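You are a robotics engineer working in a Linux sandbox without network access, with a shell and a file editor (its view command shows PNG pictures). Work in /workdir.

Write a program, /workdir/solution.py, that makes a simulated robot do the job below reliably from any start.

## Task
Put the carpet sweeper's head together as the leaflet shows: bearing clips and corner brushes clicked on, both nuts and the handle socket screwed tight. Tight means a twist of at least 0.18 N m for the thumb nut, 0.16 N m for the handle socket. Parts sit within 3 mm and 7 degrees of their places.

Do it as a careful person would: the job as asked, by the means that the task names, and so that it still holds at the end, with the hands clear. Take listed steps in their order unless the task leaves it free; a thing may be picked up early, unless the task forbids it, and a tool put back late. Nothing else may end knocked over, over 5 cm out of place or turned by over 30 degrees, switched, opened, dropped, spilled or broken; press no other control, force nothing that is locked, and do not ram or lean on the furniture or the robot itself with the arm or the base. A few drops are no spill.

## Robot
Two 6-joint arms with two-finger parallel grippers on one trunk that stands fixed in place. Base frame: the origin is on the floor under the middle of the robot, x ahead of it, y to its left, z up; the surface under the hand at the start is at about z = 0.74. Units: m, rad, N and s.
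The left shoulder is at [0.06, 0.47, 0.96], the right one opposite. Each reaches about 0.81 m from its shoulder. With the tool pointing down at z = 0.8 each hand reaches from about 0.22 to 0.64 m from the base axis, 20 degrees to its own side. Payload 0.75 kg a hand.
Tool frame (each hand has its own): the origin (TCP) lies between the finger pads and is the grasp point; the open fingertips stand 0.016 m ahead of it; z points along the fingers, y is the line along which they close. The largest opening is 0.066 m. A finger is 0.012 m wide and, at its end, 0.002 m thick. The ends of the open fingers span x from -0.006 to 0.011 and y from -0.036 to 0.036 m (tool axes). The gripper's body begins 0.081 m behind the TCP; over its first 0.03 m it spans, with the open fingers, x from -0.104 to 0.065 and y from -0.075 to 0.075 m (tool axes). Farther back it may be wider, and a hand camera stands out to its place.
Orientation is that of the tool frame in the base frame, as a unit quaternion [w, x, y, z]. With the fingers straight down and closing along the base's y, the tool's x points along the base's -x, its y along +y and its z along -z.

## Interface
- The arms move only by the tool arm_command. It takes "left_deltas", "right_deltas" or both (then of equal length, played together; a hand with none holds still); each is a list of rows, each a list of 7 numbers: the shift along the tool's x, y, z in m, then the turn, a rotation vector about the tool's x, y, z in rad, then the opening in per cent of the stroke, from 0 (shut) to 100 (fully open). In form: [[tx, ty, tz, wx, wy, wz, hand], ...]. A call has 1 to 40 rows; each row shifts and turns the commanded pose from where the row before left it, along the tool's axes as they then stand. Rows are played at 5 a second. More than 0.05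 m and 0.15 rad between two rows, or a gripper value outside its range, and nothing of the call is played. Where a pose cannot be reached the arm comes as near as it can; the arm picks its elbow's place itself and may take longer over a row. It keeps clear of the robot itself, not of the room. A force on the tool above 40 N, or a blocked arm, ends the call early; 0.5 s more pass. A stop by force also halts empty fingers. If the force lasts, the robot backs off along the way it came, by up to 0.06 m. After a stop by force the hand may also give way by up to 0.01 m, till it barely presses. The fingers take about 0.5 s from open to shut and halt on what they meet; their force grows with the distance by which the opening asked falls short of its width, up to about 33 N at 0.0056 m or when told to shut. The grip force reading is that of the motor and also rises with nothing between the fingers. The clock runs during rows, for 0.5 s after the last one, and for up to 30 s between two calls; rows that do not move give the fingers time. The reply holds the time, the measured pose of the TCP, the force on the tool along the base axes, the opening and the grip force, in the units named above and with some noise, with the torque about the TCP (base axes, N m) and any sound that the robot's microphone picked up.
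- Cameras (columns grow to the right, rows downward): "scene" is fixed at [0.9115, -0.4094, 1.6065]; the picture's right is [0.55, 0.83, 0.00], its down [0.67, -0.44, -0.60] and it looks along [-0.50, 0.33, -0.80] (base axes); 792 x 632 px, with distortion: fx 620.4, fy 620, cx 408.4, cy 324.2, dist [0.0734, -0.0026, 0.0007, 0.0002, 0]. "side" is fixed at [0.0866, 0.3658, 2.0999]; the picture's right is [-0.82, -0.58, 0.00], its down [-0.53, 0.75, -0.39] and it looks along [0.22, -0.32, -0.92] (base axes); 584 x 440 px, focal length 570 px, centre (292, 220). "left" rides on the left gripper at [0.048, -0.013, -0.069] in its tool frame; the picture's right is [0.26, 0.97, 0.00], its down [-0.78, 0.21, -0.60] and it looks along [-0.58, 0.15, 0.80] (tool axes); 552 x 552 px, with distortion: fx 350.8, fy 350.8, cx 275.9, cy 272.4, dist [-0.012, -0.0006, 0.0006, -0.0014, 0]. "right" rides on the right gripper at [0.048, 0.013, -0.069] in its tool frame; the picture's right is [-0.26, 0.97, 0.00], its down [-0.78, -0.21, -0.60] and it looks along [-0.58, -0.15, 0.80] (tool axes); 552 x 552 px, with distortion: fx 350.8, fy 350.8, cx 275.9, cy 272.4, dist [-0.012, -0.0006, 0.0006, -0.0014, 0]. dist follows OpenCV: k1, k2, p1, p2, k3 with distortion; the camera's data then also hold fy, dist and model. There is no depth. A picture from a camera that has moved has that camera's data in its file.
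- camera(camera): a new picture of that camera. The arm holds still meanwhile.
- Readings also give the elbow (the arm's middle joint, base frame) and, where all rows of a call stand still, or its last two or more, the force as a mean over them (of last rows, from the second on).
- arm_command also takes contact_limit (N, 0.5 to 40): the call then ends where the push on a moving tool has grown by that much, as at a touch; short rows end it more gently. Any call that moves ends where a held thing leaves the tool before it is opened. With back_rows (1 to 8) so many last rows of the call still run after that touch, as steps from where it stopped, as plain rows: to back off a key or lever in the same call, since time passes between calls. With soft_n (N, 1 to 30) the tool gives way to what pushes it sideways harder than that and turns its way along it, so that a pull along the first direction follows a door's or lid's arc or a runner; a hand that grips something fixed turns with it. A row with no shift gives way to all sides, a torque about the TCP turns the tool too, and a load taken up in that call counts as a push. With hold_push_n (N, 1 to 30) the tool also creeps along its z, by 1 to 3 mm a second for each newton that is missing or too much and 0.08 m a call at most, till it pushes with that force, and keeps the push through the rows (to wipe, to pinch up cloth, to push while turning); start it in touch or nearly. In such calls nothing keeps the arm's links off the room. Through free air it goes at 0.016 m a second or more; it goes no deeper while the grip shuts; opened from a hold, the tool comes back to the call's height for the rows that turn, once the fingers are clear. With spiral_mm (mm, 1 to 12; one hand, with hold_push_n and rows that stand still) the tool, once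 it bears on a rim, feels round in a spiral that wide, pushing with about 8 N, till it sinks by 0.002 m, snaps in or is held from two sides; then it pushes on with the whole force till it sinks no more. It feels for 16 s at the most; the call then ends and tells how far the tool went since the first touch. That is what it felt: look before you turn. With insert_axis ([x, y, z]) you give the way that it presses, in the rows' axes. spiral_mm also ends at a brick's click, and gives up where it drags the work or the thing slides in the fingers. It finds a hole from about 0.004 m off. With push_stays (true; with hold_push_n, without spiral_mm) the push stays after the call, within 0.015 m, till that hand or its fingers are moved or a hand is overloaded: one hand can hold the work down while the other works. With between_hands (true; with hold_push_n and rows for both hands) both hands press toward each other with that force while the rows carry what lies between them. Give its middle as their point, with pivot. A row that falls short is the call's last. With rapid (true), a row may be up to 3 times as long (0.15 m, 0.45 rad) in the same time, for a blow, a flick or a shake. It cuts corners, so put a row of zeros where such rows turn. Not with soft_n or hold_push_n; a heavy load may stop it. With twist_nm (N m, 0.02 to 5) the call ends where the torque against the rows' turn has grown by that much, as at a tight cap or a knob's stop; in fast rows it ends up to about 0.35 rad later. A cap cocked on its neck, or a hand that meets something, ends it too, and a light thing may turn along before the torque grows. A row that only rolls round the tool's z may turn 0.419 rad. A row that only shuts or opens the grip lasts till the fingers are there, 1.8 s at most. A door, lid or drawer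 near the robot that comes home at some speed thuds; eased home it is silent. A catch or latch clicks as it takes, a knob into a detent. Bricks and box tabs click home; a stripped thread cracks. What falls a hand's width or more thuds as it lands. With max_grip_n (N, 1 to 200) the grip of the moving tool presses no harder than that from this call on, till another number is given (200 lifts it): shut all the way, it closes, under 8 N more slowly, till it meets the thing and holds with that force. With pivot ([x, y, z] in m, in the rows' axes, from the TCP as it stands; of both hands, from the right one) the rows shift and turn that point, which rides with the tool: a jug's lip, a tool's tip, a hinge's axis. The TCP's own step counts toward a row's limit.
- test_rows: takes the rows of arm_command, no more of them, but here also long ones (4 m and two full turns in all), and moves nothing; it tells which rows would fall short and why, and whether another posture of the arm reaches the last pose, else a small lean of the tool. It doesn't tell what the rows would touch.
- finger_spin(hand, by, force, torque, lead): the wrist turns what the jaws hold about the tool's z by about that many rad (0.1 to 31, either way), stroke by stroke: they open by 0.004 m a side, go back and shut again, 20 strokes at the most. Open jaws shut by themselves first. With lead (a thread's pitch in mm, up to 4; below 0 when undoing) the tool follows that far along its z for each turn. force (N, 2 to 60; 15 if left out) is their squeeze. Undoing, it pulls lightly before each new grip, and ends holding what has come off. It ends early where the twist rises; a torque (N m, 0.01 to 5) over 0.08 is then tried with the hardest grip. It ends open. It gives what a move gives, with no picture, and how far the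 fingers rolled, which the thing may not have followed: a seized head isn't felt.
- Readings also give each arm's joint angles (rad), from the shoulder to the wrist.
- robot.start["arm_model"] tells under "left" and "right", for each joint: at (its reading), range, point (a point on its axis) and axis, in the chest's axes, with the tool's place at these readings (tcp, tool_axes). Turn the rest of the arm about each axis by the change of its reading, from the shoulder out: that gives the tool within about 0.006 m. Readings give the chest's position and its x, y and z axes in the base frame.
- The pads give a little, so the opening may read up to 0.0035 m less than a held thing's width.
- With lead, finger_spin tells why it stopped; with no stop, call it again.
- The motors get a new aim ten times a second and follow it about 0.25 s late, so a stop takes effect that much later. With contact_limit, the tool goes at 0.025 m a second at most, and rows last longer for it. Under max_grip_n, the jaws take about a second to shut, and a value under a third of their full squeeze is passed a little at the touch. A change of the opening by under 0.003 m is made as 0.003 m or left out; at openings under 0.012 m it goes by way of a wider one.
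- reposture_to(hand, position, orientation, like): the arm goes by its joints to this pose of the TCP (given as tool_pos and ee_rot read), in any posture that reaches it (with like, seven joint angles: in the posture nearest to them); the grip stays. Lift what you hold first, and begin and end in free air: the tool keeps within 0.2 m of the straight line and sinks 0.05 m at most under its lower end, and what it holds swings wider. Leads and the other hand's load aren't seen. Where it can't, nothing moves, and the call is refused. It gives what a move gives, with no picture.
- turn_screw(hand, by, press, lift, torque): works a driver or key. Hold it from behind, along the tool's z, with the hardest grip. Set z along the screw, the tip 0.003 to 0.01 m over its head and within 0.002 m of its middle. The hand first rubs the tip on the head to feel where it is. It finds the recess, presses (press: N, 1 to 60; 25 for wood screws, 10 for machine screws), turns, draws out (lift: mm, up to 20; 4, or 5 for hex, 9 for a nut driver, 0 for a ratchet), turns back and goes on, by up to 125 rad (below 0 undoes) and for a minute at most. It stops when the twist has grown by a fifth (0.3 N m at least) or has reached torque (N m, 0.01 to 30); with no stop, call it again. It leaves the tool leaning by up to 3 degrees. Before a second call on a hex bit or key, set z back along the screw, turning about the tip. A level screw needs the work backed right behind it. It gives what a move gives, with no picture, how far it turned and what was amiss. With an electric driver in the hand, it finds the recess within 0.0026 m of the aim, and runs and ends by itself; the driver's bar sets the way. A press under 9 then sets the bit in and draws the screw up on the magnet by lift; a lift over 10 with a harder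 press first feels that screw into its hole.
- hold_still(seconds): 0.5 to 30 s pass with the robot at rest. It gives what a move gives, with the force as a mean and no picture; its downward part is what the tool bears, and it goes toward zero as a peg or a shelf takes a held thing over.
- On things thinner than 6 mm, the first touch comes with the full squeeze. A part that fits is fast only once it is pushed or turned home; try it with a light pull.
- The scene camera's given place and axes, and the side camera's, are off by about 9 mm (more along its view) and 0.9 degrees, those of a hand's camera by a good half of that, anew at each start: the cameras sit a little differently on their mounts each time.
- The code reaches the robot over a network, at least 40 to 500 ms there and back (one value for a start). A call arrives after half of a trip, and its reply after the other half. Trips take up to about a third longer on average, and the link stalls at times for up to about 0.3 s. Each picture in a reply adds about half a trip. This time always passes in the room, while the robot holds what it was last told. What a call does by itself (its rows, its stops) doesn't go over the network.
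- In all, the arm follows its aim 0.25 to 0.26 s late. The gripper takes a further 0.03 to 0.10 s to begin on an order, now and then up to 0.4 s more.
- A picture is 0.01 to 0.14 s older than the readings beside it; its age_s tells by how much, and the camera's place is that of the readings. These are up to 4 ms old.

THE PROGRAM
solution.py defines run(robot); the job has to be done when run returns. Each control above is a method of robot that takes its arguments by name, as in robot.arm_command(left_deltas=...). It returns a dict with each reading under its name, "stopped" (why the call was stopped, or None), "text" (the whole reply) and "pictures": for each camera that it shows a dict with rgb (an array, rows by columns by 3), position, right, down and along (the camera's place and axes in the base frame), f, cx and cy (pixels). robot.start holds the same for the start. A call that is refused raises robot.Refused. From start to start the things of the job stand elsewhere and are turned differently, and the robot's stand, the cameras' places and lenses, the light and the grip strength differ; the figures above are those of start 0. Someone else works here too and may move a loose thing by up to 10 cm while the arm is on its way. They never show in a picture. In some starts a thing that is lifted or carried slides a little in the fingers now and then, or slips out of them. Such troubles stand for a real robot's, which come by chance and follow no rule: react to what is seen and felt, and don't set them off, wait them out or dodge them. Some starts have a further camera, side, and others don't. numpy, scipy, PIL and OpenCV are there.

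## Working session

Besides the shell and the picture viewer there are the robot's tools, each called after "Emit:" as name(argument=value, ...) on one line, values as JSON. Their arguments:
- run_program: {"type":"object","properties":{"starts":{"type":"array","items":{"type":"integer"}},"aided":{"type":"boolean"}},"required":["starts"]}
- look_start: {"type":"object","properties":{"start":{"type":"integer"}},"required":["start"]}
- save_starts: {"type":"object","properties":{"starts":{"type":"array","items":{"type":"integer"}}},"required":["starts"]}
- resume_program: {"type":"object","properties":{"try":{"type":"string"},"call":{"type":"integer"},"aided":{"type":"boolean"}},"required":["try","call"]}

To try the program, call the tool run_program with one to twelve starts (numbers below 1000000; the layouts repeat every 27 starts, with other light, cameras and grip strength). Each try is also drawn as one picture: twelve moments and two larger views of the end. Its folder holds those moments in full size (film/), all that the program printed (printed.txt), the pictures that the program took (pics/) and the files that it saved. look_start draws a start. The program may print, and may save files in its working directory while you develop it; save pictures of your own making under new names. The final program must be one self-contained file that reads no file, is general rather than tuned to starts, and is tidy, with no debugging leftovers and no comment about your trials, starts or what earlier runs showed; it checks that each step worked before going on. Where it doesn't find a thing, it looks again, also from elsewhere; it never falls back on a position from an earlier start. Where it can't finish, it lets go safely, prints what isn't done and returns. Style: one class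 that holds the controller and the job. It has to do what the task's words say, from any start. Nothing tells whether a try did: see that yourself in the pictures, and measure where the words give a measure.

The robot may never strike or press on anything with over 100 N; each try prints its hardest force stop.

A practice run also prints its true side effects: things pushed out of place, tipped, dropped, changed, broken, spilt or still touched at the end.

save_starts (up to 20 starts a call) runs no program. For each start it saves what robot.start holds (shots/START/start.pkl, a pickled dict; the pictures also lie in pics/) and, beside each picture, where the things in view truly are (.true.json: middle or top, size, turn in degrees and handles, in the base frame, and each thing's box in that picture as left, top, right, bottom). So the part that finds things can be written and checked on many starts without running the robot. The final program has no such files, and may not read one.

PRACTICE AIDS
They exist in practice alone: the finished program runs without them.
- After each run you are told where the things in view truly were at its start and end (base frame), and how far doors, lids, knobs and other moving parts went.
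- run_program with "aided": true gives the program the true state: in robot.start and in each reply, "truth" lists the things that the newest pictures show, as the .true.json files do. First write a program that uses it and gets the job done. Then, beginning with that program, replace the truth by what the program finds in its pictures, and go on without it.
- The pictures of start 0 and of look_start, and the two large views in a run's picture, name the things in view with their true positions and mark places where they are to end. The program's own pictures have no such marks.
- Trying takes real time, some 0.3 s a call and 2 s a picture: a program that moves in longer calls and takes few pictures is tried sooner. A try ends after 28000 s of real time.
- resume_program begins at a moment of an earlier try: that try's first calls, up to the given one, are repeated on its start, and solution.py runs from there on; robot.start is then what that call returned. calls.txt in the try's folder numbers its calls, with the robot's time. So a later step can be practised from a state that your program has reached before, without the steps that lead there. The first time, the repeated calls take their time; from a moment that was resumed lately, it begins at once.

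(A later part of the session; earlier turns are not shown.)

```bash
cd /workdir; cat src/plan.py; cat src/seek.py
```

```text
from motion import *


class Plan(Motion):
    def free_places(self, part):
        """Poses in which the part can be put down, and their costs: the more room around it, the better."""
        kind, others = KINDS[part.kind], [body for body in (self.board, self.frame, *self.standing_parts()) if body is not part]
        if not kind.stands:
            free = [T for T in kind.cradles if not any(Body('', T, shape=part.shape).overlaps(other) for other in others[2:])]
            return np.array(free).reshape(-1, 4, 4), np.zeros(len(free))
        cell, size, eye = 0.004, (120, 250), np.array([0, 0, 10.0])
        corner = self.board.shape.middle[:2] - np.multiply(size, cell / 2)
        grid = (np.indices(size).transpose(1, 2, 0) + 0.5) * cell + corner
        rays = np.insert(grid.reshape(-1, 2), 2, -eye[2], axis=1)
        depth = np.min([body.shape.cast(apply(inv(body.T), eye), rays @ body.T[:3, :3], -0.001)[0] for body in (*others, self.room, self.platform)], axis=0)
        inside = np.min([0.18, 0.44] - np.abs(grid - self.board.shape.middle[:2]), axis=-1)
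        free = ((1 - depth.reshape(size)) * eye[2] < 0.003) & (inside > 0.015 - 0.3 * part.shape.radius)
        room = (cv2.distanceTransform(free.astype(np.uint8), cv2.DIST_L2, 5) - 0.5) * cell
        spots, shape = grid[::2, ::2][(np.minimum(room, inside - 0.013) > 0.012)[::2, ::2]], part.shape
        body = np.stack(np.meshgrid(*(np.linspace(a, b, int((b - a) / 0.012) + 2) for a, b in zip(shape.low, shape.high))), -1).reshape(-1, 3)
        places, gaps = [], []
        for rest, period in kind.rests[:kind.stands]:
            yaws = range(0, max(period, 1), 15)
            count = min(600, 600000 // (len(yaws) * len(kind.turns) * len(kind.grips)))
            for yaw in yaws:
                T = shape.resting(rz(math.radians(yaw)) @ rest, np.zeros(3))
                cells = ((np.unique(apply(T, body)[:, :2].round(4), axis=0) + spots[:, None] - corner) // cell).astype(int)
                left = room[cells[..., 0].clip(0, size[0] - 1), cells[..., 1].clip(0, size[1] - 1)].min(1)
                for i in self.rng.permutation(np.flatnonzero(left > 0.006))[:count]:
                    places.append(pose([*spots[i], 0]) @ T)
                    gaps.append(left[i])
        return np.array(places).reshape(-1, 4, 4), 0.6 * np.maximum(1 - np.array(gaps) / 0.035, 0)

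    def standing_parts(self):
        return [part for part in self.parts if part.known and part.parent not in self.arm.values()]

    def strain(self, hand, T, base):
        """A cost for each tool pose, while the base stands at this pose: upright, near and level is best."""
        cost = 1.5 * (1 + T[..., 2, 2]) + 2 * np.abs(T[..., 2, 1])
        T = inv(base) @ T
        palm = T[..., :3, 3] - 0.1 * T[..., :3, 2]
        good = (cost < 1.2) & (np.abs(T[..., 2, 1]) < 0.3) & (T[..., 0, 3] > 0.255) & ((palm[..., 0] > 0.255) | (palm[..., 2] > 0.93))
        good[good] = reaches(hand, T[good], 0.012)
        return np.where(good, cost + 12 * np.maximum(stretch(hand, T) - 0.555, 0), np.inf)

    def table(self, part, places, base):
        """The cost of each grip of each hand on the part at each of the places, in each of its equal turns."""
        kind = KINDS[part.kind]
        held = kind.turns[:, None] @ kind.grips
        tips = np.array([[x, y, z, 1] for x, z in ((0.0086, 0.016), (-0.0014, 0.015), (0.068, -0.062), (-0.09, -0.085)) for y in (0,)]).T
        costs = np.empty((len(places), len(HANDS), *held.shape[:2]), np.float32)
        for first in range(0, len(places), 100):
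            T = places[first:first + 100, None, None] @ held
            floor = (places[first:first + 100, 2, :3] @ part.shape.corners.T).min(1) + places[first:first + 100, 2, 3]
            clear = (T[..., 2, :] @ tips - [0, 0, 0.012, 0.012]).min(-1) > floor[:, None, None] + 0.0007
            for i, hand in enumerate(HANDS):
                costs[first:first + 100, i] = np.where(clear, self.strain(hand, T, base) + kind.costs / 2, np.inf)
        return costs

    def gape(self, hand, T, width, obstacles, most=0.008):
        """How far the fingers may open at T around a thing so wide; None if the hand has no room there."""
        if self.clearance(hand, T, None, obstacles, 0.008) >= 0.008:
            for margin in (most, 0.005, 0.003):
                opening = min(width + 2 * min(margin, most), OPEN)
                if all(self.clearance(hand, raised(T, h), opening, obstacles, 0.002) > margin / 16 for h in (0, 0.012)):
                    return opening

    def plan(self, part, seat=None, later=None):
        """The first move of the cheapest way to bring a part to its seat, by putting it down and taking it anew.

        Gives the hand, the grip, its number and the pose to carry the part to, and whether that is the seat.
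        With later, a pose of the base, the move ends on the mat and the rest is reckoned from there.
        """
        kind, obstacles = KINDS[part.kind], [body for body in self.fixed() if body is not part]
        places, fees = self.free_places(part)
        places, fees = np.vstack([[part.T, self.frame.T @ seat], places]), np.concatenate([[np.inf, 0], fees + 1])
        costs = self.table(part, places, self.base.T)
        upright = -(places[1] @ kind.grips)[:, 2, 2] > math.cos(kind.lean + 0.05)
        costs[1, ..., ~upright] = np.inf
        onward = costs if later is None else self.table(part, places, later)
        onward[1, ..., ~upright] = np.inf
        least, least_onward, checked = costs.min(2), onward.min(2), set()

        def step(table, values, here):
            """For each hand and grip the best place to go to, and the cost from each of the places here on."""
            total = table + (values + fees)[:, None, None]
            return total.argmin(0), (table[here] + total.min(0)).reshape(len(table[here]), -1)

        def feasible(place, side, grip):
            turn = costs[place, side, :, grip].argmin()
            if (place, side, turn, grip) not in checked:
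                if not self.gape(HANDS[side], places[place] @ kind.turns[turn] @ kind.grips[grip], kind.widths[grip], obstacles):
                    costs[place, side, turn, grip] = np.inf
                    least[place, side, grip] = costs[place, side, :, grip].min()
                    if later is None:
                        least_onward[place, side, grip] = least[place, side, grip]
                    return False
                checked.add((place, side, turn, grip))
            return True

        for _ in range(600):
            values, stages = np.where(np.arange(len(places)) == 1, 0, np.inf), []
            for _ in range(3):
                stages.append(step(least_onward, values, slice(None)))
                values = np.minimum(values, stages[-1][1].min(1))
            if later is not None:
                values = np.where(np.arange(len(places)) == 1, np.inf, np.minimum(values, 20))
            moves, place = [], 0
            for goals, totals in [step(least, values, slice(1))] + stages[::-1] * (later is None):
                if place != 1 and np.isfinite(totals[place].min()):
                    side, grip = divmod(totals[place].argmin(), len(kind.grips))
                    moves.append((place, side, grip, goals[side, grip]))
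                    place = goals[side, grip]
            if not moves:
                break
            if all(feasible(end, side, grip) for start, side, grip, goal in moves for end in (start, goal)):
                start, side, grip, goal = moves[0]
                first, second = (kind.turns[costs[end, side, :, grip].argmin()] for end in (start, goal))
                return Move(HANDS[side], first @ kind.grips[grip], kind.widths[grip], places[goal] @ second @ inv(first),
                            seat @ second @ inv(first) if goal == 1 else None)
        raise Trouble(f'no way to bring the {part.kind} to its seat')
from plan import *


class Seek(Plan):
    def look_at(self, point, distance, along=-UP):
        """A view of the point by the hand that gets there best; None if neither does."""
        options = [self.viewpoint(hand, point, distance, unit(along)) for hand in HANDS if not self.load(hand)]
        for cost, hand, q in sorted(options, key=lambda option: option[0]):
            if cost < np.inf:
                self.opening[hand] = OPEN
                with contextlib.suppress(Trouble):
                    self.travel(hand, q)
                    return self.see(hand)

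    def lost(self):
        return [part for part in self.parts if not part.known]

    def examine(self, kind, T):
        """Looks closely, from up to three sides, at where a part of this kind seems to be, and adopts what lies there."""
        radius, point, searches, pool = SHAPES[kind].radius, T[:3, 3], [], []
        kinds = sorted({part.kind for part in self.lost() if part.kind == kind or max(radius, part.shape.radius) < 0.035})
        side = np.array([0.8, 0.6 * np.sign(-point[1] - 0.05), 0])
        for enough in (1.3, 1.1, 0.85):
            view = self.look_at(point, 0.13 + 1.2 * radius, 0.45 * side - UP)
            side = rz(2.2) @ side
            if view is None or not kinds:
                continue
            searches.append(Search(view, self.bodies()))
            pool += [(kind, T)] * (kind in kinds) + [(name, found[1]) for name in kinds for found in searches[-1].find(
                name, lambda P: np.linalg.norm((P - point)[..., :2], axis=-1) < radius + 0.025, 2, 3)]
            graded = []
            for name, pose_found in pool:
                fits = [search.grade(name, pose_found) for search in searches]
                graded.append((np.mean([fit[0] for fit in fits]), name, fits[-1][1]))
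            chosen = self.choose(graded, self.lost())
            if not chosen and len(searches) > 1 or max((entry[0] for entry in graded), default=0) < 0.45:
                return
            for part, (grade, body) in list(chosen.items())[:1]:
                if grade > enough:
                    return self.adopt(part, body.T, view)

    def seek(self, near=None):
        """Looks over the table for the lost parts, from near a point on; then closer and from other sides."""
        for distance, anywhere, along in ((0.3, near is not None, [0.15, 0, -1]), (0.25, True, [0.3, 0.4, -1]), (0.2, True, [0, -0.4, -1])):
            spots = np.mgrid[-0.27:0.3:0.03, -0.63:0.64:0.03, :1].reshape(3, -1).T
            spots = spots[self.within(spots, anywhere)]
            centre = np.array([-0.1, -0.25, 0]) if near is None else near * [1, 1, 0]
            while len(spots) and self.lost():
                first = spots[(np.linalg.norm(spots - centre, axis=1) - 3 * np.minimum(on_mat(spots) + 0.05, 0)).argmin()]
                middle = spots[np.linalg.norm(spots - first, axis=1) < distance / 2].mean(0)
                view = self.look_at(middle, distance, along)
                seen = (np.linalg.norm(spots - middle, axis=1) < 0.06) | np.all(spots == first, axis=1)
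                if view:
                    rays, uv = spots + 0.01 * UP - view.T[:3, 3], view.project(spots)
                    hidden = view.cast([body for body in self.bodies() if body.parent in self.arm.values()], rays, -0.006)[0] < 1
                    seen |= ~hidden & np.all(np.abs(uv - view.c) < 0.43 * view.size, axis=1) & (np.linalg.norm(rays, axis=1) < 1.5 * distance)
                    self.take_stock(view, anywhere)
                spots = spots[~seen]
        if self.lost():
            raise Trouble(f'the {self.lost()[0].kind} is not to be found')

    def take_stock(self, view, anywhere):
        """Adopts the lost parts that the view shows in their cradles, and examines the others that it may show."""
        pool, loose = [], []
        self.stock(view, pool, self.lost(), anywhere)
        for part, (grade, body) in self.choose(pool, self.lost()).items():
            if any(T is body.local for T in KINDS[part.kind].cradles):
                self.adopt(part, body.T, view, 0.0007)
            else:
                loose.append(body)
        for body in loose:
            if not any(body.overlaps(part) for part in self.parts if part.known):
                self.examine(body.kind, body.T)
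```

```bash
cd /workdir; cat src/work.py
```

```text
from seek import *

PITCH = 0.001
TIGHT = 0.28  # N m as read: the twist that is asked, the friction of the wrist and a margin


class Job(Seek):
    def __init__(self, robot):
        super().__init__(robot)
        self.home = self.missed_at = self.held = None

    def prepare(self):
        for hand in HANDS:
            self.anchor(hand)
        for hand in HANDS:
            view = self.picture(hand)
            self.find_lens(view, hand)
            self.find_board(view, hand)
        self.seek()
        self.home = pose([0.002, 0, 0]) @ self.base.T

    def aim_at(self, hand, target, tolerance, tries=3):
        """Moves and looks till the tool stands at a target that is known the better, the more is seen."""
        for _ in range(tries):
            self.shift(hand, target(), 0.012)
            self.see(hand)
            if math.dist(self.arm[hand].T[:2, 3], target()[:2, 3]) < tolerance and abs((self.arm[hand].T - target())[2, 3]) < 0.001:
                break

    def lose(self, part, why):
        self.belief.attach(part, None)
        part.known, part.done, part.threaded, self.missed_at = False, False, None, part.T[:3, 3]
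        raise Trouble(f'the {part.kind} {why}')

    def pick(self, part, move):
        hand, planned, self.focus = move.hand, part.T, part
        obstacles = [body for body in self.fixed() if body is not part]
        self.opening[hand] = self.gape(hand, part.T @ move.grip, move.width, obstacles)
        self.travel(hand, self.angles(hand, self.above(hand, part.T @ move.grip, 0.035)))
        self.see(hand)
        if (part.support or 1) < 0.35:
            self.lose(part, 'is not where it was')
        if part.T[:3, 2] @ planned[:3, 2] < 0:
            raise Trouble(f'the {part.kind} lies the other way round')
        self.aim_at(hand, lambda: raised(part.T @ move.grip, 0.012), 0.002, 1)
        self.aim_at(hand, lambda: part.T @ move.grip, 0.001, 2)
        if not -0.005 < self.grip(hand, 0, max_grip_n=200) - move.width < 0.003:
            self.lose(part, 'was missed')
        self.held = move.width
        self.belief.attach(part, self.arm[hand])
        self.centre(part, move.grip)
        self.rise(hand, 0.025, 0.008)
        part.clicks = 0

    def centre(self, part, grip):
        """The part lies squarely between the fingers, as in this grip, but may have slid along them."""
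        held = part.local @ grip
        held = pose(held[:3, 3] * [1, 0, 1], rot(np.cross(held[:3, 1], [0, 1, 0])) @ held[:3, :3])
        part.local = held @ inv(grip)
        doubt = spread([0.0015, 0.0002, 0.0015], [0.008, 0.05, 0.012])
        self.belief.reset(part, carried(part.local) @ doubt @ carried(part.local).T)

    def release(self, part, move, parent=None):
        hand = move.hand
        obstacles = [body for body in self.fixed() if body is not part]
        self.belief.attach(part, parent)
        self.belief.loosen(part, spread([0.001, 0.001, 0.0005], 0.015, part.T))
        self.grip(hand, self.gape(hand, self.arm[hand].T, move.width, obstacles, 0.005) or move.width + 0.004)
        self.rise(hand, 0.03, 0.006)
        self.see(hand)

    def put(self, part, move):
        hand = move.hand

        def target(height):
            return raised(move.goal, height) @ inv(part.local)

        self.travel(hand, self.angles(hand, self.above(hand, target(0.025))))
        self.see(hand)
        self.aim_at(hand, lambda: target(0.005), 0.003, 1)
        self.shift(hand, target(-0.0005), 0.003, learn=0)
        self.release(part, move)

    def over(self, part, seat, height):
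        """The pose of the tool at which the part that it holds stands so high over a seat of the frame."""
        return raised(self.frame.T @ seat, height) @ inv(part.local)

    def offsets(self, part, seat):
        """How far each corner of a part stands from its place on a seat, along the frame's axes."""
        return apply(inv(self.frame.T) @ part.T - seat, part.shape.corners)

    def height(self, part, seat):
        return self.offsets(part, seat)[:, 2].max()

    def feel(self, hand, part, seat, start, radius):
        """Lets the part down a little from a height while it circles about its line, so that it finds its way in."""
        share = np.linspace(0, 1, 30)
        spiral = radius * np.minimum(share / 0.4, (1 - share) / 0.1).clip(0, 1) * np.exp(8j * np.pi * share)
        path = [pose([p.real, p.imag, 0]) @ self.over(part, seat, start - 0.0025 * s) for p, s in zip(spiral, share)]
        self.go({hand: [self.angles(hand, T) for T in path]}, learn=0, push=5 * share)

    def lower(self, hand, part, seat, end):
        """Lets the part down to a height over its seat, bit by bit; False if it stays caught on the way."""
        radii = [0.003, 0.002]
        while (height := self.offsets(part, seat)[:, 2].mean()) > end + 0.001:
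            goal = max(height - 0.006, end - 0.001)
            self.shift(hand, self.over(part, seat, goal), 0.004, learn=0, push=2)
            if self.offsets(part, seat)[:, 2].mean() > (height + goal) / 2:
                self.see(hand)
                if self.height(part, seat) < end + 0.002:
                    break
                if not radii:
                    return False
                self.feel(hand, part, seat, self.height(part, seat), radii.pop())
        return True

    def press(self, hand, T, force):
        """Pushes straight down at T with a force that grows and fades again; gives the force that was felt."""
        q = self.angles(hand, T)
        free = self.drive({hand: [q] * 7}, learn=0, push=force * np.minimum(np.arange(1, 8) / 5, 1))
        felt = self.reply[hand + '_force'][2] if free else np.inf
        self.drive({hand: [q] * 3}, learn=0, push=[0.6 * force * free, 0.3 * force * free, 2])
        return felt

    def click(self, poses, parts):
        """Presses harder and harder with each hand in turn, till each of the parts has clicked."""
        felt = dict.fromkeys(poses, 0)
        for force, hand in itertools.product((16, 24, 31, 37, 43, 49), poses):
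            if sum(part.clicks for part in parts) < len(parts) and felt[hand] < 34:
                felt[hand] = self.press(hand, poses[hand], force)
        return sum(part.clicks for part in parts) >= len(parts)

    def approach(self, part, move):
        """Carries the part to just over its seat."""
        self.travel(move.hand, self.angles(move.hand, self.above(move.hand, self.over(part, move.seat, KINDS[part.kind].entry + 0.012))))
        self.see(move.hand)

    def confirm(self, part, seat, tolerance=0.0025):
        heights = self.offsets(part, seat)[:, 2]
        if abs(heights.mean()) > tolerance or np.abs(heights).max() > tolerance + 0.0015:
            raise Trouble(f'the {part.kind} does not sit right')
        part.done = True

    def insert(self, part, move):
        hand, kind, seat = move.hand, KINDS[part.kind], move.seat
        self.approach(part, move)
        for attempt in range(4):
            self.aim_at(hand, lambda: self.over(part, seat, kind.entry + 0.003), 0.0008, 2)
            self.belief.loosen(self.frame, spread([3e-4, 3e-4, 5e-5], [3e-4, 3e-4, 0.002]))
            if part.kind in ('comb', 'yoke'):
                self.feel(hand, part, seat, kind.entry + 0.0005, 0.0014 + 0.0005 * attempt)
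                self.see(hand)
                if self.height(part, seat) > kind.entry - 0.0012:
                    continue
            if self.lower(hand, part, seat, 0.002 if part.kind in ('clip', 'brush') else 0):
                break
        else:
            raise Trouble(f'the {part.kind} does not go in')
        if part.kind == 'clip' and not self.click({hand: self.over(part, seat, 0)}, [part]):
            raise Trouble('the clip does not click')
        self.see(hand)
        self.release(part, move, self.frame)
        self.confirm(part, seat)

    def touch(self, hand, part):
        """Sets the shut fingers down on top of a part, and gives the tool's pose there."""
        turns = [(rz(yaw) @ ry(np.pi + lean), [0.0086, 0, 0.016] if lean < 0.1 else [-0.0014, 0, 0.015])
                 for yaw in np.radians(range(0, 360, 15)) for lean in np.radians(range(-45, 46, 15))]
        poses = np.array([pose(part.shape.high * UP, R) @ pose(np.negative(tip)) for R, tip in turns])
        costs = self.strain(hand, pose(part.T[:3, 3]) @ poses, self.base.T)
        obstacles = [body for body in self.around(hand) if body is not part]
        for i in np.argsort(costs):
            if costs[i] < np.inf and self.clearance(hand, pose(part.T[:3, 3]) @ poses[i], 0, obstacles, 0.008) >= 0.008:
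                self.focus, self.opening[hand] = part, 0
                self.travel(hand, self.angles(hand, self.above(hand, pose(part.T[:3, 3]) @ poses[i], 0.03)))
                self.see(hand)
                if (part.support or 1) < 0.3:
                    self.lose(part, 'is off its seat')
                self.aim_at(hand, lambda: pose(part.T[:3, 3] + 0.005 * UP) @ poses[i], 0.0012, 2)
                self.shift(hand, pose(part.T[:3, 3]) @ poses[i], 0.003, learn=0, push=3)
                return pose(part.T[:3, 3]) @ poses[i]
        raise Trouble(f'the {hand} hand does not get at the {part.kind}')

    def fasten(self):
        """Clicks the corner brushes on. While one hand presses, the other keeps the frame from tipping."""
        for seat in KINDS['brush'].seats:
            self.install('brush', seat)
        brushes, tops = sorted((part for part in self.parts if part.kind == 'brush'), key=lambda part: part.T[1, 3]), {}
        for hand, part in zip(HANDS, brushes):
            tops[hand] = self.touch(hand, part)
            self.tied = True
        fast = self.click(tops, brushes)
        for hand in HANDS:
            self.rise(hand, 0.03, 0.008)
            self.see(hand)
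        self.tied = False
        if not fast:
            raise Trouble('the brushes do not click')

    def thread(self, part, move):
        """Sets a nut or the socket on its stud, with the wrist wound back, and gives it a first turn."""
        hand, kind = move.hand, KINDS[part.kind]
        seat = move.seat @ pose(R=rz(self.angles(hand, self.over(part, move.seat, 0))[5] - WOUND))
        move = move._replace(seat=seat)
        self.approach(part, move)
        for attempt in range(4):
            self.aim_at(hand, lambda: self.over(part, seat, kind.entry + 0.003), 0.0008, 2)
            self.feel(hand, part, seat, kind.entry + 0.0005, 0.001 + 0.0006 * attempt)
            self.see(hand)
            if self.height(part, seat) < kind.entry - 0.0015:
                break
        else:
            raise Trouble(f'the {part.kind} does not find its stud')
        self.belief.attach(part, self.frame)
        part.local, part.threaded, self.focus = pose(part.local[:3, 3], seat[:3, :3]), move, None
        self.belief.reset(part, spread(3e-4, 0.002))
        self.stroke(part, False)

    def wrench(self, hand, part):
        """Turns what the fingers hold on by small steps, and gives the highest twist that it has borne."""
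        axis, twist = pose(part.T[:3, 3]), 0
        for T in [axis @ pose(R=rz(-turn)) @ inv(axis) @ self.arm[hand].T for turn in np.arange(0.06, 0.8, 0.06)]:
            self.goal[hand] = self.angles(hand, T)
            if not self.send({hand: [self.goal[hand] + lag(hand, self.goal[hand], 0)]}):
                break
            twist = max(twist, -self.measured(hand)[:3, 2] @ self.reply[hand + '_moment'])
            if twist > 1.25 * TIGHT:
                break
        return twist

    def stroke(self, part, firm):
        """Turns a part down its thread and winds the wrist back; False if it resisted.

        A light stroke is long and quick. A firm one takes the part in the middle of the pads and ends when it is tight.
        """
        hand, grip, width = part.threaded[:3]
        if self.opening[hand]:
            if (part.support or 1) < 0.3:
                raise Trouble(f'the {part.kind} is not seen on its stud')
            self.aim_at(hand, lambda: part.T @ grip @ pose(firm * np.array([-0.0025, 0, 0.001])), 0.0012, 2)
        if self.grip(hand, 0, max_grip_n=200 if firm else 15) < width - 0.004:
            raise Trouble(f'the {part.kind} was missed')
        self.anchor(hand)
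        if firm:
            free = self.wrench(hand, part) < TIGHT
        else:
            self.drive({hand: [self.goal[hand]]}, learn=0, push=3)
            free = self.roll(hand, -WOUND, twist_nm=0.12)
        part.local = raised(part.local, -PITCH * (self.arm[hand].q[5] - WOUND) / (2 * np.pi))
        self.belief.loosen(part, spread([0, 0, 3e-4], 0))
        self.grip(hand, width + 0.014)
        self.shift(hand, pose((part.T @ grip)[:3, 3] + 0.012 * UP, self.arm[hand].T[:3, :3]), learn=0)
        self.roll(hand, WOUND)
        self.see(hand)
        return free

    def screw(self, part):
        """Screws a part that is on its thread down and tight."""
        hand, grip, width, _, seat = part.threaded
        if math.dist(self.arm[hand].T[:3, 3], (part.T @ grip)[:3, 3]) > 0.02:
            self.opening[hand] = width + 0.014
            self.travel(hand, self.angles(hand, self.above(hand, part.T @ grip, 0.03)))
            self.see(hand)
            if (part.support or 1) < 0.3:
                self.lose(part, 'is off its stud')
        free = True
        for _ in range(26):
            firm, free = not free, self.stroke(part, not free)
            if firm and not free:
                self.rise(hand, 0.03, 0.006)
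                return self.confirm(part, seat, 0.0045)
        raise Trouble(f'the {part.kind} does not get tight')

    def handles(self, hand, goal):
        """The best pose and opening in which the hand can hold a cradle, both now and with the base at goal."""
        if hand == 'right':
            holds = [(T[:3, 3] * [1, 1, 0] + [0, 0, 0.012], 0, 0.031) for T in KINDS['wheel'].cradles]
        else:
            holds = [(T[:3, 3] * [1, 1, 0] + [0, side * 0.063, 0.004], np.pi / 2, 0.024) for T in KINDS['comb'].cradles for side in BOTH]
        options = [(pose(point, rz(yaw + flip) @ ry(np.pi)) @ pose([-0.0036, 0, -0.016]), width) for point, yaw, width in holds for flip in (0, np.pi)]
        poses = np.array([T for T, _ in options])
        costs = self.strain(hand, poses, self.base.T) + self.strain(hand, poses, goal) + np.abs(np.abs(poses[:, 1, 3]) - 0.26)
        for i in np.argsort(costs):
            opening = costs[i] < np.inf and self.gape(hand, *options[i], self.fixed(), 0.005)
            if opening:
                return options[i][0], opening
        raise Trouble(f'the {hand} hand finds no hold on the board')

    def drag(self, goal):
        """Slides the board with both hands, till the base stands at goal as seen from it."""
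        holds = {hand: self.handles(hand, goal) for hand in HANDS}
        for hand, (T, opening) in holds.items():
            self.opening[hand] = opening
            self.travel(hand, self.angles(hand, self.above(hand, T, 0.04)))
            self.see(hand)
            self.aim_at(hand, lambda: raised(T, 0.02), 0.002, 1)
            self.aim_at(hand, lambda: T, 0.0015, 1)
            self.grip(hand, 0, max_grip_n=200)
            self.tied = True
        first, table = {hand: self.measured(hand) for hand in HANDS}, inv(self.base.T) @ self.room.T
        start, end = inv(self.base.T), inv(goal)
        done = np.eye(4)
        for _ in range(3):
            rest = end @ inv(done @ start)
            far = math.dist((done @ start)[:3, 3], end[:3, 3])
            if far < 0.003:
                break
            ends = {hand: rest @ fk(hand, self.goal[hand]) for hand in HANDS}
            paths = {hand: [ik(hand, between(fk(hand, self.goal[hand]), ends[hand], share)) for share in eased(int(far / 0.008) + 4)] for hand in HANDS}
            if not self.drive(paths, learn=0):
                break
            done = planar([first[hand][:3, 3] for hand in HANDS], [self.measured(hand)[:3, 3] for hand in HANDS])
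        done = planar([first[hand][:3, 3] for hand in HANDS], [self.measured(hand)[:3, 3] for hand in HANDS])
        self.base.local = inv(done @ start)
        self.belief.loosen(self.base, 2 * self.shove())
        for hand in HANDS:
            self.anchor(hand)
        self.room.local = level(self.base.T @ table)
        for hand, (T, opening) in holds.items():
            self.grip(hand, opening)
        for hand in HANDS:
            self.rise(hand, 0.05, 0.008)
            self.see(hand)
        self.room.local, self.tied = level(self.base.T @ table), False
        if math.dist(inv(self.base.T)[:2, 3], end[:2, 3]) > 0.015:
            raise Trouble('the board does not get there')

    def workplace(self):
        """The pose of the base, as seen from the board, at which the right arm reaches all seats from above."""
        board = inv(self.home)
        y = max(board[1, 3] - 0.175, -0.2)
        x = SHOULDER['right'][0] - 0.08 + math.sqrt(0.565 ** 2 - (y - SHOULDER['right'][1]) ** 2)
        return inv(pose([x, y, 0], rz(min(0, 4 * (x - 0.472)))) @ inv(level(board)) @ board)

    def tidy(self):
        """Moves the parts onto the mat that the board would shove, leave behind or carry out of reach."""
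        later = self.workplace()
        for part in sorted(self.standing_parts(), key=lambda part: -part.shape.radius):
            corners = apply(part.T, part.shape.corners)
            over = np.max(np.abs(corners[:, :2] - self.board.shape.middle[:2]) - [0.18, 0.44])
            place = apply(inv(later), part.T[:3, 3])
            cramped = place[0] < 0.275 or apply(inv(self.room.T) @ self.base.T, place)[1] < -0.585
            if over > min(0.3 * part.shape.radius, 0.02) or corners[:, 2].min() < -0.002 or cramped and part.kind != 'comb':
                move = self.plan(part, KINDS[part.kind].seats[0], later)
                self.pick(part, move)
                self.put(part, move)

    def install(self, name, seat):
        """Brings a part of this name to a seat, by way of the mat if it has to be taken anew, and fits it."""
        for _ in range(6):
            parts = sorted((part for part in self.parts if part.kind == name), key=lambda part: math.dist(part.T[:3, 3], seat[:3, 3]))
            if parts[0].done and math.dist(parts[0].T[:3, 3], seat[:3, 3]) < 0.01:
                return
            part = next(part for part in parts if not part.done)
            if part.threaded:
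                return self.screw(part)
            move = self.plan(part, seat)
            self.pick(part, move)
            if move.seat is None:
                self.put(part, move)
            elif name in ('nut', 'socket'):
                self.thread(part, move)
            else:
                return self.insert(part, move)
        raise Trouble(f'the {name} does not get to its seat')

    def put_away(self, hand, part):
        """Sets down what the hand holds, wherever there is room."""
        places, fees = self.free_places(part)
        places = (places[:, None] @ KINDS[part.kind].turns).reshape(-1, 4, 4)
        tools = places @ inv(part.local)
        costs = self.strain(hand, tools, self.base.T) + np.repeat(fees, len(KINDS[part.kind].turns))
        for i in np.argsort(costs)[:200]:
            if costs[i] < np.inf and self.gape(hand, tools[i], self.held, self.fixed()):
                return self.put(part, Move(hand, inv(part.local), self.held, places[i], None))
        raise Trouble(f'no place to put the {part.kind} down')

    def withdraw(self):
        """Takes the hands clear of the work, and empties them."""
        self.tied = False
        for hand in HANDS:
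            self.anchor(hand)
            part, width = self.load(hand), self.reply[hand + '_width']
            if part and width < self.held - 0.005:
                with contextlib.suppress(Trouble):
                    self.lose(part, 'has slipped out')
            if not self.load(hand) and self.opening[hand] == 0:
                self.grip(hand, min(OPEN, width + 0.008))
            if self.clearance(hand, self.arm[hand].T, self.width(hand), self.fixed(), 0.015, self.load(hand)) < 0.015:
                self.rise(hand, 0.03, 0.006)
        for hand in HANDS:
            if self.load(hand):
                self.see(hand)
                self.put_away(hand, self.load(hand))

    def persist(self, action, *details):
        """Does a step. After a setback it takes the hands clear, finds what has gone astray and tries anew."""
        for attempt in range(8):
            try:
                if attempt:
                    self.withdraw()
                    self.seek(self.missed_at)
                action(*details)
                return True
            except (Trouble, ValueError, self.robot.Refused) as trouble:
                print(f'Setback: {trouble}.')
        return False

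    def steps(self):
        yield self.prepare,
        yield self.tidy,
        yield lambda: self.drag(self.workplace()),
        for name, kind in KINDS.items():
            for seat in kind.seats:
                yield self.install, name, seat
            if name == 'brush':
                yield self.fasten,

    def finish(self):
        """Empties the hands, slides the board back to where it lay and takes the hands clear."""
        self.parts = [part for part in self.parts if part.known]
        self.persist(self.withdraw)
        if self.home is not None and math.dist(inv(self.base.T)[:2, 3], inv(self.home)[:2, 3]) > 0.02:
            if not self.persist(self.drag, self.home):
                print('Not done: the board is not back in its place.')
        for hand in HANDS:
            self.persist(self.park, hand)

    def run(self):
        whole = all(self.persist(*step) for step in self.steps())
        left = [part.kind for part in self.parts if not part.done or part.kind in ('clip', 'brush') and not part.clicks]
        print('The sweeper is put together.' if whole else f'Not done: {", ".join(left)}.')
        self.finish()
```

```bash
cd /workdir; cat src/motion.py; cat src/tracer.py
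```

```text
import collections
import contextlib
from sight import *

OPEN, WOUND = 0.066, -2.65
COMPLIANCE = np.array([3.5, 3.55, 2, 9, 6, 9]) / 1000
Move = collections.namedtuple('Move', 'hand grip width goal seat')


class Trouble(Exception):
    """A step didn't go as planned."""


def lag(hand, q, way):
    """How far ahead of its reading each soft joint has to be aimed while it turns the given way."""
    load = loads(hand, q)
    friction = np.array([2, 8, 5.5, 2, 2, 2.8]) + np.abs(load) * [0, 1.9, 0, 5, 7, 0]
    return (way * friction - load * [0, 3.55, 2, 9, 6, 0]) / 1000


def between(A, B, share):
    return pose(A[:3, 3] + share * (B[:3, 3] - A[:3, 3]), A[:3, :3] @ rot(share * gap(A, B)[3:]))


def raised(T, height):
    return pose([0, 0, height]) @ T


def eased(count):
    """Shares of a way, row by row, that begin and end gently."""
    speed = np.minimum(np.minimum(np.arange(1, count + 1) / 2, (np.arange(count, 0, -1) / 3.5) ** 1.5), 1)
    return np.cumsum(speed) / speed.sum()


class Motion(Sight):
    def __init__(self, robot):
        super().__init__(robot)
        self.aim, self.goal, self.way, self.trim = {}, {}, {}, {}
        self.tied = False
        self.opening = {hand: self.reply[hand + '_width'] for hand in HANDS}

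    def anchor(self, hand):
        """Gives the arm an aim that is known exactly, and at which it stays where it is."""
        q = self.arm[hand].q
        aim = q + lag(hand, q, 0)
        T = fk(hand, aim)
        turn = np.roll(Rotation.from_matrix(T[:3, :3]).as_quat(), 1)
        self.take(self.robot.reposture_to(hand=hand, position=T[:3, 3].tolist(), orientation=turn.tolist()))
        self.aim[hand], self.goal[hand], self.way[hand], self.trim[hand] = aim, q, np.zeros(6), np.zeros(6)

    def send(self, aims, **options):
        """Plays rows of joint aims, split up where they are too long. True if nothing stopped them."""
        steps, last = [], {hand: self.aim[hand] for hand in aims}
        for row in zip(*aims.values()):
            row = dict(zip(aims, row))
            sizes = [np.linalg.norm(gap(fk(hand, last[hand]), fk(hand, row[hand])).reshape(2, 3), axis=1) for hand in aims]
            rolls = all(np.array_equal(row[hand][:5], last[hand][:5]) for hand in aims)
            count = int(np.max(np.array(sizes) / [0.047, 0.41 if rolls else 0.14])) + 1
            steps += [{hand: last[hand] + (row[hand] - last[hand]) * (i + 1) / count for hand in aims} for i in range(count)]
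            last = row
        for first in range(0, len(steps), 40):
            rows = {hand + '_deltas': [] for hand in aims}
            for step in steps[first:first + 40]:
                for hand, q in step.items():
                    row = gap(fk(hand, self.aim[hand]), fk(hand, q)).round(12).tolist()
                    rows[hand + '_deltas'].append(row + [min(100.0, 100 * self.opening[hand] / OPEN)])
                    self.aim[hand] = q
            reply = self.take(self.robot.arm_command(**rows, **options))
            if reply['stopped'] or 'now the measured' in reply['text']:
                for hand in aims:
                    self.anchor(hand)
                return False
        return True

    def standing(self, hand):
        """The joint readings, but for the small wobble of the tool about its point."""
        q, T = self.arm[hand].q, self.measured(hand)
        play = lag(hand, q, 1) - lag(hand, q, 0)
        wobble = np.linalg.pinv(np.linalg.inv(jacobian(hand, q))[:, 3:] / play[:, None]) @ ((q - self.goal[hand]) / play)
        return ik(hand, pose(T[:3, 3], rot(-wobble) @ T[:3, :3]))

    def drive(self, paths, learn=0.6, push=0.0, **options):
        """Takes the joints' readings along paths, aiming ahead by what they lag, and by a downward push in N."""
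        aims = {}
        for hand, path in paths.items():
            q, aims[hand] = self.standing(hand), []
            for goal, force in zip(path, np.broadcast_to(push, len(path))):
                self.trim[hand] *= math.exp(-np.linalg.norm(goal - q) / 0.3)
                self.way[hand] += (np.sign(goal - q) - self.way[hand]) * (1 - np.exp(-np.abs(goal - q) / 0.001))
                aims[hand].append(goal + lag(hand, goal, self.way[hand]) + self.trim[hand] - force * COMPLIANCE * jacobian(hand, goal)[2])
                q = self.goal[hand] = goal
        if not self.send(aims, **options):
            return False
        for hand, path in paths.items():
            self.trim[hand] += learn * np.clip(path[-1] - self.standing(hand), -0.01, 0.01)
        return True

    def angles(self, hand, T):
        q = self.arm[hand].angles(T)
        if not reaches(hand, fk(hand, q), -0.003):
            raise Trouble(f'the {hand} arm does not reach')
        return q

    def line(self, hand, T, step=0.02):
        """Joint path along a straight line to T."""
        start, end = fk(hand, self.standing(hand)), fk(hand, self.angles(hand, T))
        size = np.linalg.norm(gap(start, end).reshape(2, 3), axis=1) / [step, 6 * step]
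        count = int(size.max() + min(2.5, 1.5 * size.max())) + 1
        return [ik(hand, between(start, end, share)) for share in eased(count)]

    def go(self, paths, **options):
        """Drives along paths that ought to be free."""
        if not self.drive(paths, **options):
            raise Trouble(self.reply['stopped'] or 'an arm fell short')

    def shift(self, hand, T, step=0.02, **options):
        self.go({hand: self.line(hand, T, step)}, **options)

    def grip(self, hand, opening, **options):
        """Opens or shuts the fingers, and gives their width."""
        if abs(opening - self.opening[hand]) > 0.001:
            self.opening[hand] = opening
            self.send({hand: [self.aim[hand]]}, **options)
        return self.reply[hand + '_width']

    def roll(self, hand, angle, step=0.4, **options):
        """Turns the last joint alone to an angle. True if nothing stopped it."""
        self.goal[hand] = np.append(self.goal[hand][:5], angle)
        angles = np.linspace(self.aim[hand][5], angle, int(abs(angle - self.aim[hand][5]) / step) + 2)[1:]
        return self.send({hand: [np.append(self.aim[hand][:5], turned) for turned in angles]}, **options)

    def load(self, hand):
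        return next((part for part in self.parts if part.parent is self.arm[hand]), None)

    def clearance(self, hand, T, opening, obstacles, most=0.02, load=None):
        """How near to the obstacles the hand and its load would be at T; without an opening, all but the fingers."""
        moving = [Body('', T @ pose([0, side * opening / 2, 0]), shape=SHAPES[side]) for side in BOTH if opening is not None]
        moving += [Body('', T @ body.local, shape=body.shape) for body in (self.palm[hand], load) if body]
        return min(a.apart(b, most) for a in moving for b in obstacles)

    def around(self, hand):
        """All that the hand could run into."""
        return [body for body in self.bodies() if body.parent is not self.arm[hand]]

    def fixed(self):
        """All that doesn't move with the hands."""
        return [body for body in self.bodies() if body.parent not in self.arm.values()]

    def width(self, hand):
        return max(self.opening[hand], self.reply[hand + '_width'])

    def above(self, hand, T, least=0.0):
        """The lowest pose over T at which the hand and its load are clear of everything."""
        for height in np.arange(least, 0.12, 0.005):
            if self.clearance(hand, raised(T, height), self.width(hand), self.fixed(), 0.01, self.load(hand)) >= 0.01:
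                return raised(T, height)
        return raised(T, 0.05)

    def rise(self, hand, least=0.02, step=0.012):
        T = self.above(hand, self.arm[hand].T, least)
        while not reaches(hand, fk(hand, self.arm[hand].angles(T)), -0.003) and T[2, 3] > self.arm[hand].T[2, 3]:
            T = raised(T, -0.005)
        self.shift(hand, T, step, learn=0)

    def route(self, hand, goal):
        """A joint path to the goal that goes up, across and down, as low as is safe."""
        arm, start, load = self.arm[hand], self.standing(hand), self.load(hand)
        obstacles, mat = self.around(hand), inv(self.base.T)[2, 3]

        def over(q, height, inward):
            T = fk(hand, q)
            T = raised(T, max(0, mat + height - T[2, 3]))
            T[:2, 3] += inward * (SHOULDER[hand][:2] * [6, 0.55] - T[:2, 3])
            wrist = T[:3, 3] - HAND * T[:3, 2] - SHOULDER[hand]
            T[:2, 3] -= unit(wrist[:2]) * max(0, math.hypot(*wrist[:2]) - math.sqrt(max(0.595 ** 2 - wrist[2] ** 2, 0)))
            return ik(hand, T)

        def room(q):
            return self.clearance(hand, self.base.T @ fk(hand, arm.bent(q)), self.width(hand), obstacles, load=load)

        near = min(room(start), room(goal), 0.02) - 0.003
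        for spare, inward, height in itertools.product((0.02, 0.004), (0, 0.3, 0.8), (0, 0.08, 0.11, 0.14, 0.18, 0.23, 0.29)):
            corners = start, over(start, height, 0), over(start, height, inward), over(goal, height, inward), over(goal, height, 0), goal
            if np.isnan(corners).any():
                continue
            path = np.vstack([np.linspace(a, b, int(np.abs(b - a).max() / 0.03) + 2)[1:] for a, b in zip(corners, corners[1:])])
            path = np.vstack([start, path])
            poses = [fk(hand, q) for q in path]
            sizes = np.array([np.linalg.norm(gap(a, b).reshape(2, 3), axis=1) for a, b in zip(poses, poses[1:])])
            time = np.concatenate([[0], np.cumsum((sizes / [0.036, 0.125]).max(1) + 1e-6)])
            path = np.column_stack([np.interp(eased(int(time[-1]) + 3) * time[-1], time, joint) for joint in path.T])
            ends = np.array([min(math.dist(fk(hand, q)[:2, 3], T[:2, 3]) for T in (poses[0], poses[-1])) for q in path])
            if all(room(path[i]) >= min(near + 0.5 * ends[i], spare) for i in self.rng.permutation(len(path))):
                return path
        raise Trouble(f'no free way for the {hand} arm')

    def travel(self, hand, goal):
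        """Moves through free air to joint readings, with the other arm out of the way."""
        other = HANDS[hand == 'right']
        if abs(self.measured(other)[1, 3] - fk(hand, goal)[1, 3]) < 0.4 and not self.tied:
            self.park(other)
        self.go({hand: self.route(hand, goal)})
        self.anchor(hand)

    def park(self, hand):
        side = 1 if hand == 'left' else -1
        goal = ik(hand, pose([0.36, side * 0.47, 0.99], ry(np.pi)))
        if np.abs(goal - self.arm[hand].q).max() > 0.1:
            self.go({hand: self.route(hand, goal)})

    def viewpoint(self, hand, point, distance, along):
        """Joint readings from which the hand's camera sees a point from about this far along this line, after their cost."""
        count, arm = 3000, self.arm[hand]
        line = unit(along + self.rng.normal(size=(count, 3)) * self.rng.choice([0.03, 0.15, 0.4], (count, 1)))
        far = distance * np.exp(np.abs(self.rng.normal(size=count)) * self.rng.choice([-0.08, 0.15, 0.4], count))
        across = unit(np.cross(line, self.rng.normal(size=(count, 3))))
        T = np.tile(np.eye(4), (count, 1, 1))
        T[:, :3, :3], T[:, :3, 3] = np.stack([across, np.cross(line, across), line], -1) @ rx(-0.2), point - line * far[:, None]
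        T = T @ inv(self.lens[hand].local)
        read = inv(self.base.T) @ T
        cost = 6 * (1 - line @ along) + 3 * np.log(far / distance) ** 2 + 0.2 * (1 + T[:, 2, 2])
        cost += 0.06 * np.linalg.norm(ik(hand, read) - arm.q, axis=1)
        cost[~reaches(hand, read, 0.014) | (T[:, 2, 2] > -0.35) | ((read[:, 0, 3] < 0.26) & (read[:, 2, 3] < 0.93))] = np.inf
        for i in np.argsort(cost)[:300]:
            if cost[i] < np.inf and self.clearance(hand, T[i], OPEN, self.fixed(), 0.03) >= 0.03:
                return cost[i], hand, arm.angles(T[i])
        return np.inf, hand, None
"""Development only: traces the job, saves snapshots and checkpoints."""
import pickle, os, time, traceback, io, functools
from work import *
np.set_printoptions(precision=1,suppress=True,linewidth=200)
NAMES={id(s):k for k,s in SHAPES.items()}
class P(pickle.Pickler):
    def persistent_id(s,o):
        if isinstance(o,Shape): return ('s',NAMES[id(o)])
        if isinstance(o,Link): return ('r',0)
class U(pickle.Unpickler):
    def find_class(s,m,n):
        return super().find_class(m,n)
    def persistent_load(s,p): return SHAPES[p[1]] if p[0]=='s' else None
def dump(o,f): P(open(f,'wb')).dump(o)
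def load(f): return U(open(f,'rb')).load()
G=dict(n=0,t=0,depth=0,out=None,snap=True,truth={},job=None)
def say(*a):
    if G['out']: print(f"{G['n']:4d} {G['t']:5.0f} "+' '*G['depth'],*a,file=G['out'],flush=True)
STD=('stops so far','time','left_','right_','chest','left joints','right joints')
class Link:
    def __init__(s,robot): s.robot=robot; s.start=robot.start; s.Refused=robot.Refused
    def __getattr__(s,name):
        def call(**kw):
            if time.time()>G.get('end',1e99): raise KeyboardInterrupt('real time')
            r=getattr(s.robot,name)(**kw); G['n']+=1; G['t']=r.get('time',G['t'])
            G['truth']=r.pop('truth',None) or G['truth']
            if name=='camera': G['pic']=r
            else:
                r.pop('pictures',None)
                if G['job'] and name=='arm_command' and not r['stopped']: pickle.dump([(h,G['job'].aim[h].copy(),{k[len(h)+1:]:v for k,v in r.items() if k.startswith(h)}) for h in HANDS if h+'_deltas' in kw],open('mech.pkl','ab'))
                ex=[l for l in r['text'].split('\n') if not l.startswith(STD)]
                if ex: say('!!',name,' | '.join(ex)[:420].replace('; the commanded pose is now the measured one',''),*[(r[h+'_moment'],r[h+'_width']) for h in HANDS if h+'_deltas' in kw and 'twist_nm' in kw])
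                if name=='finger_spin': say('spin',{k:kw[k] for k in kw if k!='hand'},*[np.array(r[kw['hand']+k]).round(n).tolist() for k,n in (('_tool_pos',4),('_force',0),('_moment',2),('_width',4),('_joint angles',2))],r['stopped'])
            return r
        return call
def mm(T): return (T[:3,3]*1e3).round(1)
def deg(R): return np.degrees(rotvec(R[:3,:3])).round(1)
def tilt(T): return round(math.degrees(math.acos(min(1,abs(T[2,2])))))
def seat_error(j,p):
    k=KINDS[p.kind]; M=inv(j.frame.T)@p.T
    S=min((S@t for S in k.seats for t in k.turns),key=lambda S:math.dist(S[:3,3],M[:3,3])*50+np.linalg.norm(gap(S,M)[3:]))
    return f'{(M[:3,3]-S[:3,3])*1e3} {deg(M[:3,:3]@S[:3,:3].T)}'
def brief(a):
    if isinstance(a,Part): return a.kind if not a.known else f'{a.kind}@{mm(a.T).round()}t{tilt(a.T)}'
    if isinstance(a,Move): return f'{a.hand[0]}>{mm(a.goal).round()}'+('SEAT' if a.seat is not None else '')
    if isinstance(a,np.ndarray): return str(mm(a).round() if a.shape==(4,4) else (a*1e3).round())
    if isinstance(a,float): return f'{a:.4f}'
    return '' if callable(a) or isinstance(a,(View,Body)) else str(a)
def traced(name,before=True,after=None):
    f=getattr(Job,name)
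    def g(s,*a,**k):
        if before: say(name,*map(brief,a))
        G['depth']+=before; t=time.process_time()
        try: r=f(s,*a,**k)
        except Trouble as e:
            if not getattr(e,'told',0):
                say('TROUBLE',e); e.told=1; G['setbacks']=G.get('setbacks',99)-1
                if G['setbacks']<0: raise KeyboardInterrupt('too many')
            raise
        finally: G['depth']-=before
        if after: after(s,r,time.process_time()-t,*a)
        return r
    setattr(Job,name,g)
def seen(s,v,t,hand):
    p=s.load(hand) or getattr(s,'focus',None); txt=''
    if p is not None and p.known:
        txt=f'{p.kind} s{p.support or 0:.2f} '
        near=min(math.dist(S[:2,3],p.T[:2,3]) for S in KINDS[p.kind].seats)<.012
        txt+='err '+seat_error(s,p) if near else f'{mm(p.T)} t{tilt(p.T)}'
        if p.parent in s.arm.values(): txt+=f' in hand {mm(p.local)}'
    low=[f'{q.kind}:{q.support:.2f}' for q in s.parts if q.known and q.support is not None and q.support<.45 and q is not p]
    say('see',hand[0],f"b{G.get('board') or 0:.2f} f{G.get('frame') or 0:.2f}",txt,*low)
def aligned(s,r,t,view,body,*a): G[body.kind]=r
def moved(s,r,t,hand,T,*a):
    say('shift',hand[0],'miss',(s.arm[hand].T[:3,3]-T[:3,3])*1e3,'F',np.array(s.reply[hand+'_force']).round(),'w%.1f'%(s.reply[hand+'_width']*1e3),seat_error(s,p) if (p:=s.load(hand)) and min(math.dist(S[:2,3],p.T[:2,3]) for S in KINDS[p.kind].seats)<.012 else '')
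def hook():
    for n in ('pick','put','insert','release','drag','tidy','install','seek','examine','adopt','screw','thread','withdraw','put_away','touch','fasten','feel'):
        if hasattr(Job,n): traced(n)
    traced('plan',False,lambda s,m,t,p,*a:(say('plan',brief(p),brief(m),'lean',tilt(p.T@m.grip),tilt(m.goal@m.grip),'goal tilt',tilt(m.goal),'cpu %.1f'%t)))
    traced('see',False,seen); traced('align',False,aligned); traced('shift',False,moved)
    traced('press',False,lambda s,f,t,h,T,F:say('pressed',h[0],F,'felt %.0f'%f)); traced('stroke',False,lambda s,f,t,p,firm:say('stroke','FIRM'*firm,f,seat_error(s,p),'s%.2f'%(p.support or 0),[(x['centre'],x['yaw']) for x in G['truth'] if 'nut' in x['name']]))
    traced('wrench',False,lambda s,f,t,h,p:say('twist %.2f'%f,s.reply[h+'_width']))
    traced('roll',False,lambda s,f,t,h,a,*r:a>WOUND and say('roll',f,s.reply[h+'_force'],s.reply[h+'_moment'],'q6 %.2f'%s.arm[h].q[5],'w',s.reply[h+'_width'],s.reply[h+'_gripper_force']))
    traced('grip',False,lambda s,w,t,h,o:say('grip',h[0],'%.1f -> %.1f'%(o*1e3,w*1e3)))
    traced('choose',False,lambda s,c,t,*a:G.update(chosen=c))
    traced('stock',False,lambda s,c,t,v,pool,lost,*a:say('stock cpu %.1f'%t,*[f'{p.kind}{mm(b.T).round()}:{g:.2f}' for p,(g,b) in s.choose(pool,lost).items()]))
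    pic=Job.picture
    def picture(s,hand):
        v=pic(s,hand)
        if G['snap'] and G['out']: dump((s,hand,G['pic'],G['truth']),f"snap/{G['n']}.pkl")
        return v
    Job.picture=picture
def session(robot,resume=None,until=99,extra=None,snap=True,skip=(),minutes=45,setbacks=4):
    G['end']=time.time()+60*minutes; G['setbacks']=setbacks
    hook(); G['out']=open('trace.txt','w'); G['snap']=snap; os.makedirs('snap',exist_ok=True); link=Link(robot); first=0
    if resume:
        X=int(os.getcwd().split('start')[-1].split('_')[0]); run,step=resume[X] if isinstance(resume,dict) else resume
        job,first,G['n']=load(f'/workdir/runs/{run:03d}_start{X}/snap/step{step}.pkl'); job.robot=link
    else: job=Job(link)
    G['job']=job
    for p in job.parts: p.clicks=getattr(p,'clicks',0); p.threaded=getattr(p,'threaded',None)
    try:
        for i,(f,*a) in enumerate(job.steps()):
            if first<=i<until and i+1 not in skip:
                assert job.persist(f,*a); dump((job,i+1,G['n']),f'snap/step{i+1}.pkl'); say('== step',i+1,'call',G['n'])
        if extra: extra(job)
        if until>50: job.finish(); say('== finished')
    except BaseException:
        say(' | '.join(l.strip()[-70:] for l in traceback.format_exc().split('\n') if 'tracer' not in l and '^' not in l and 'f(s,*a' not in l)[-600:])
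```

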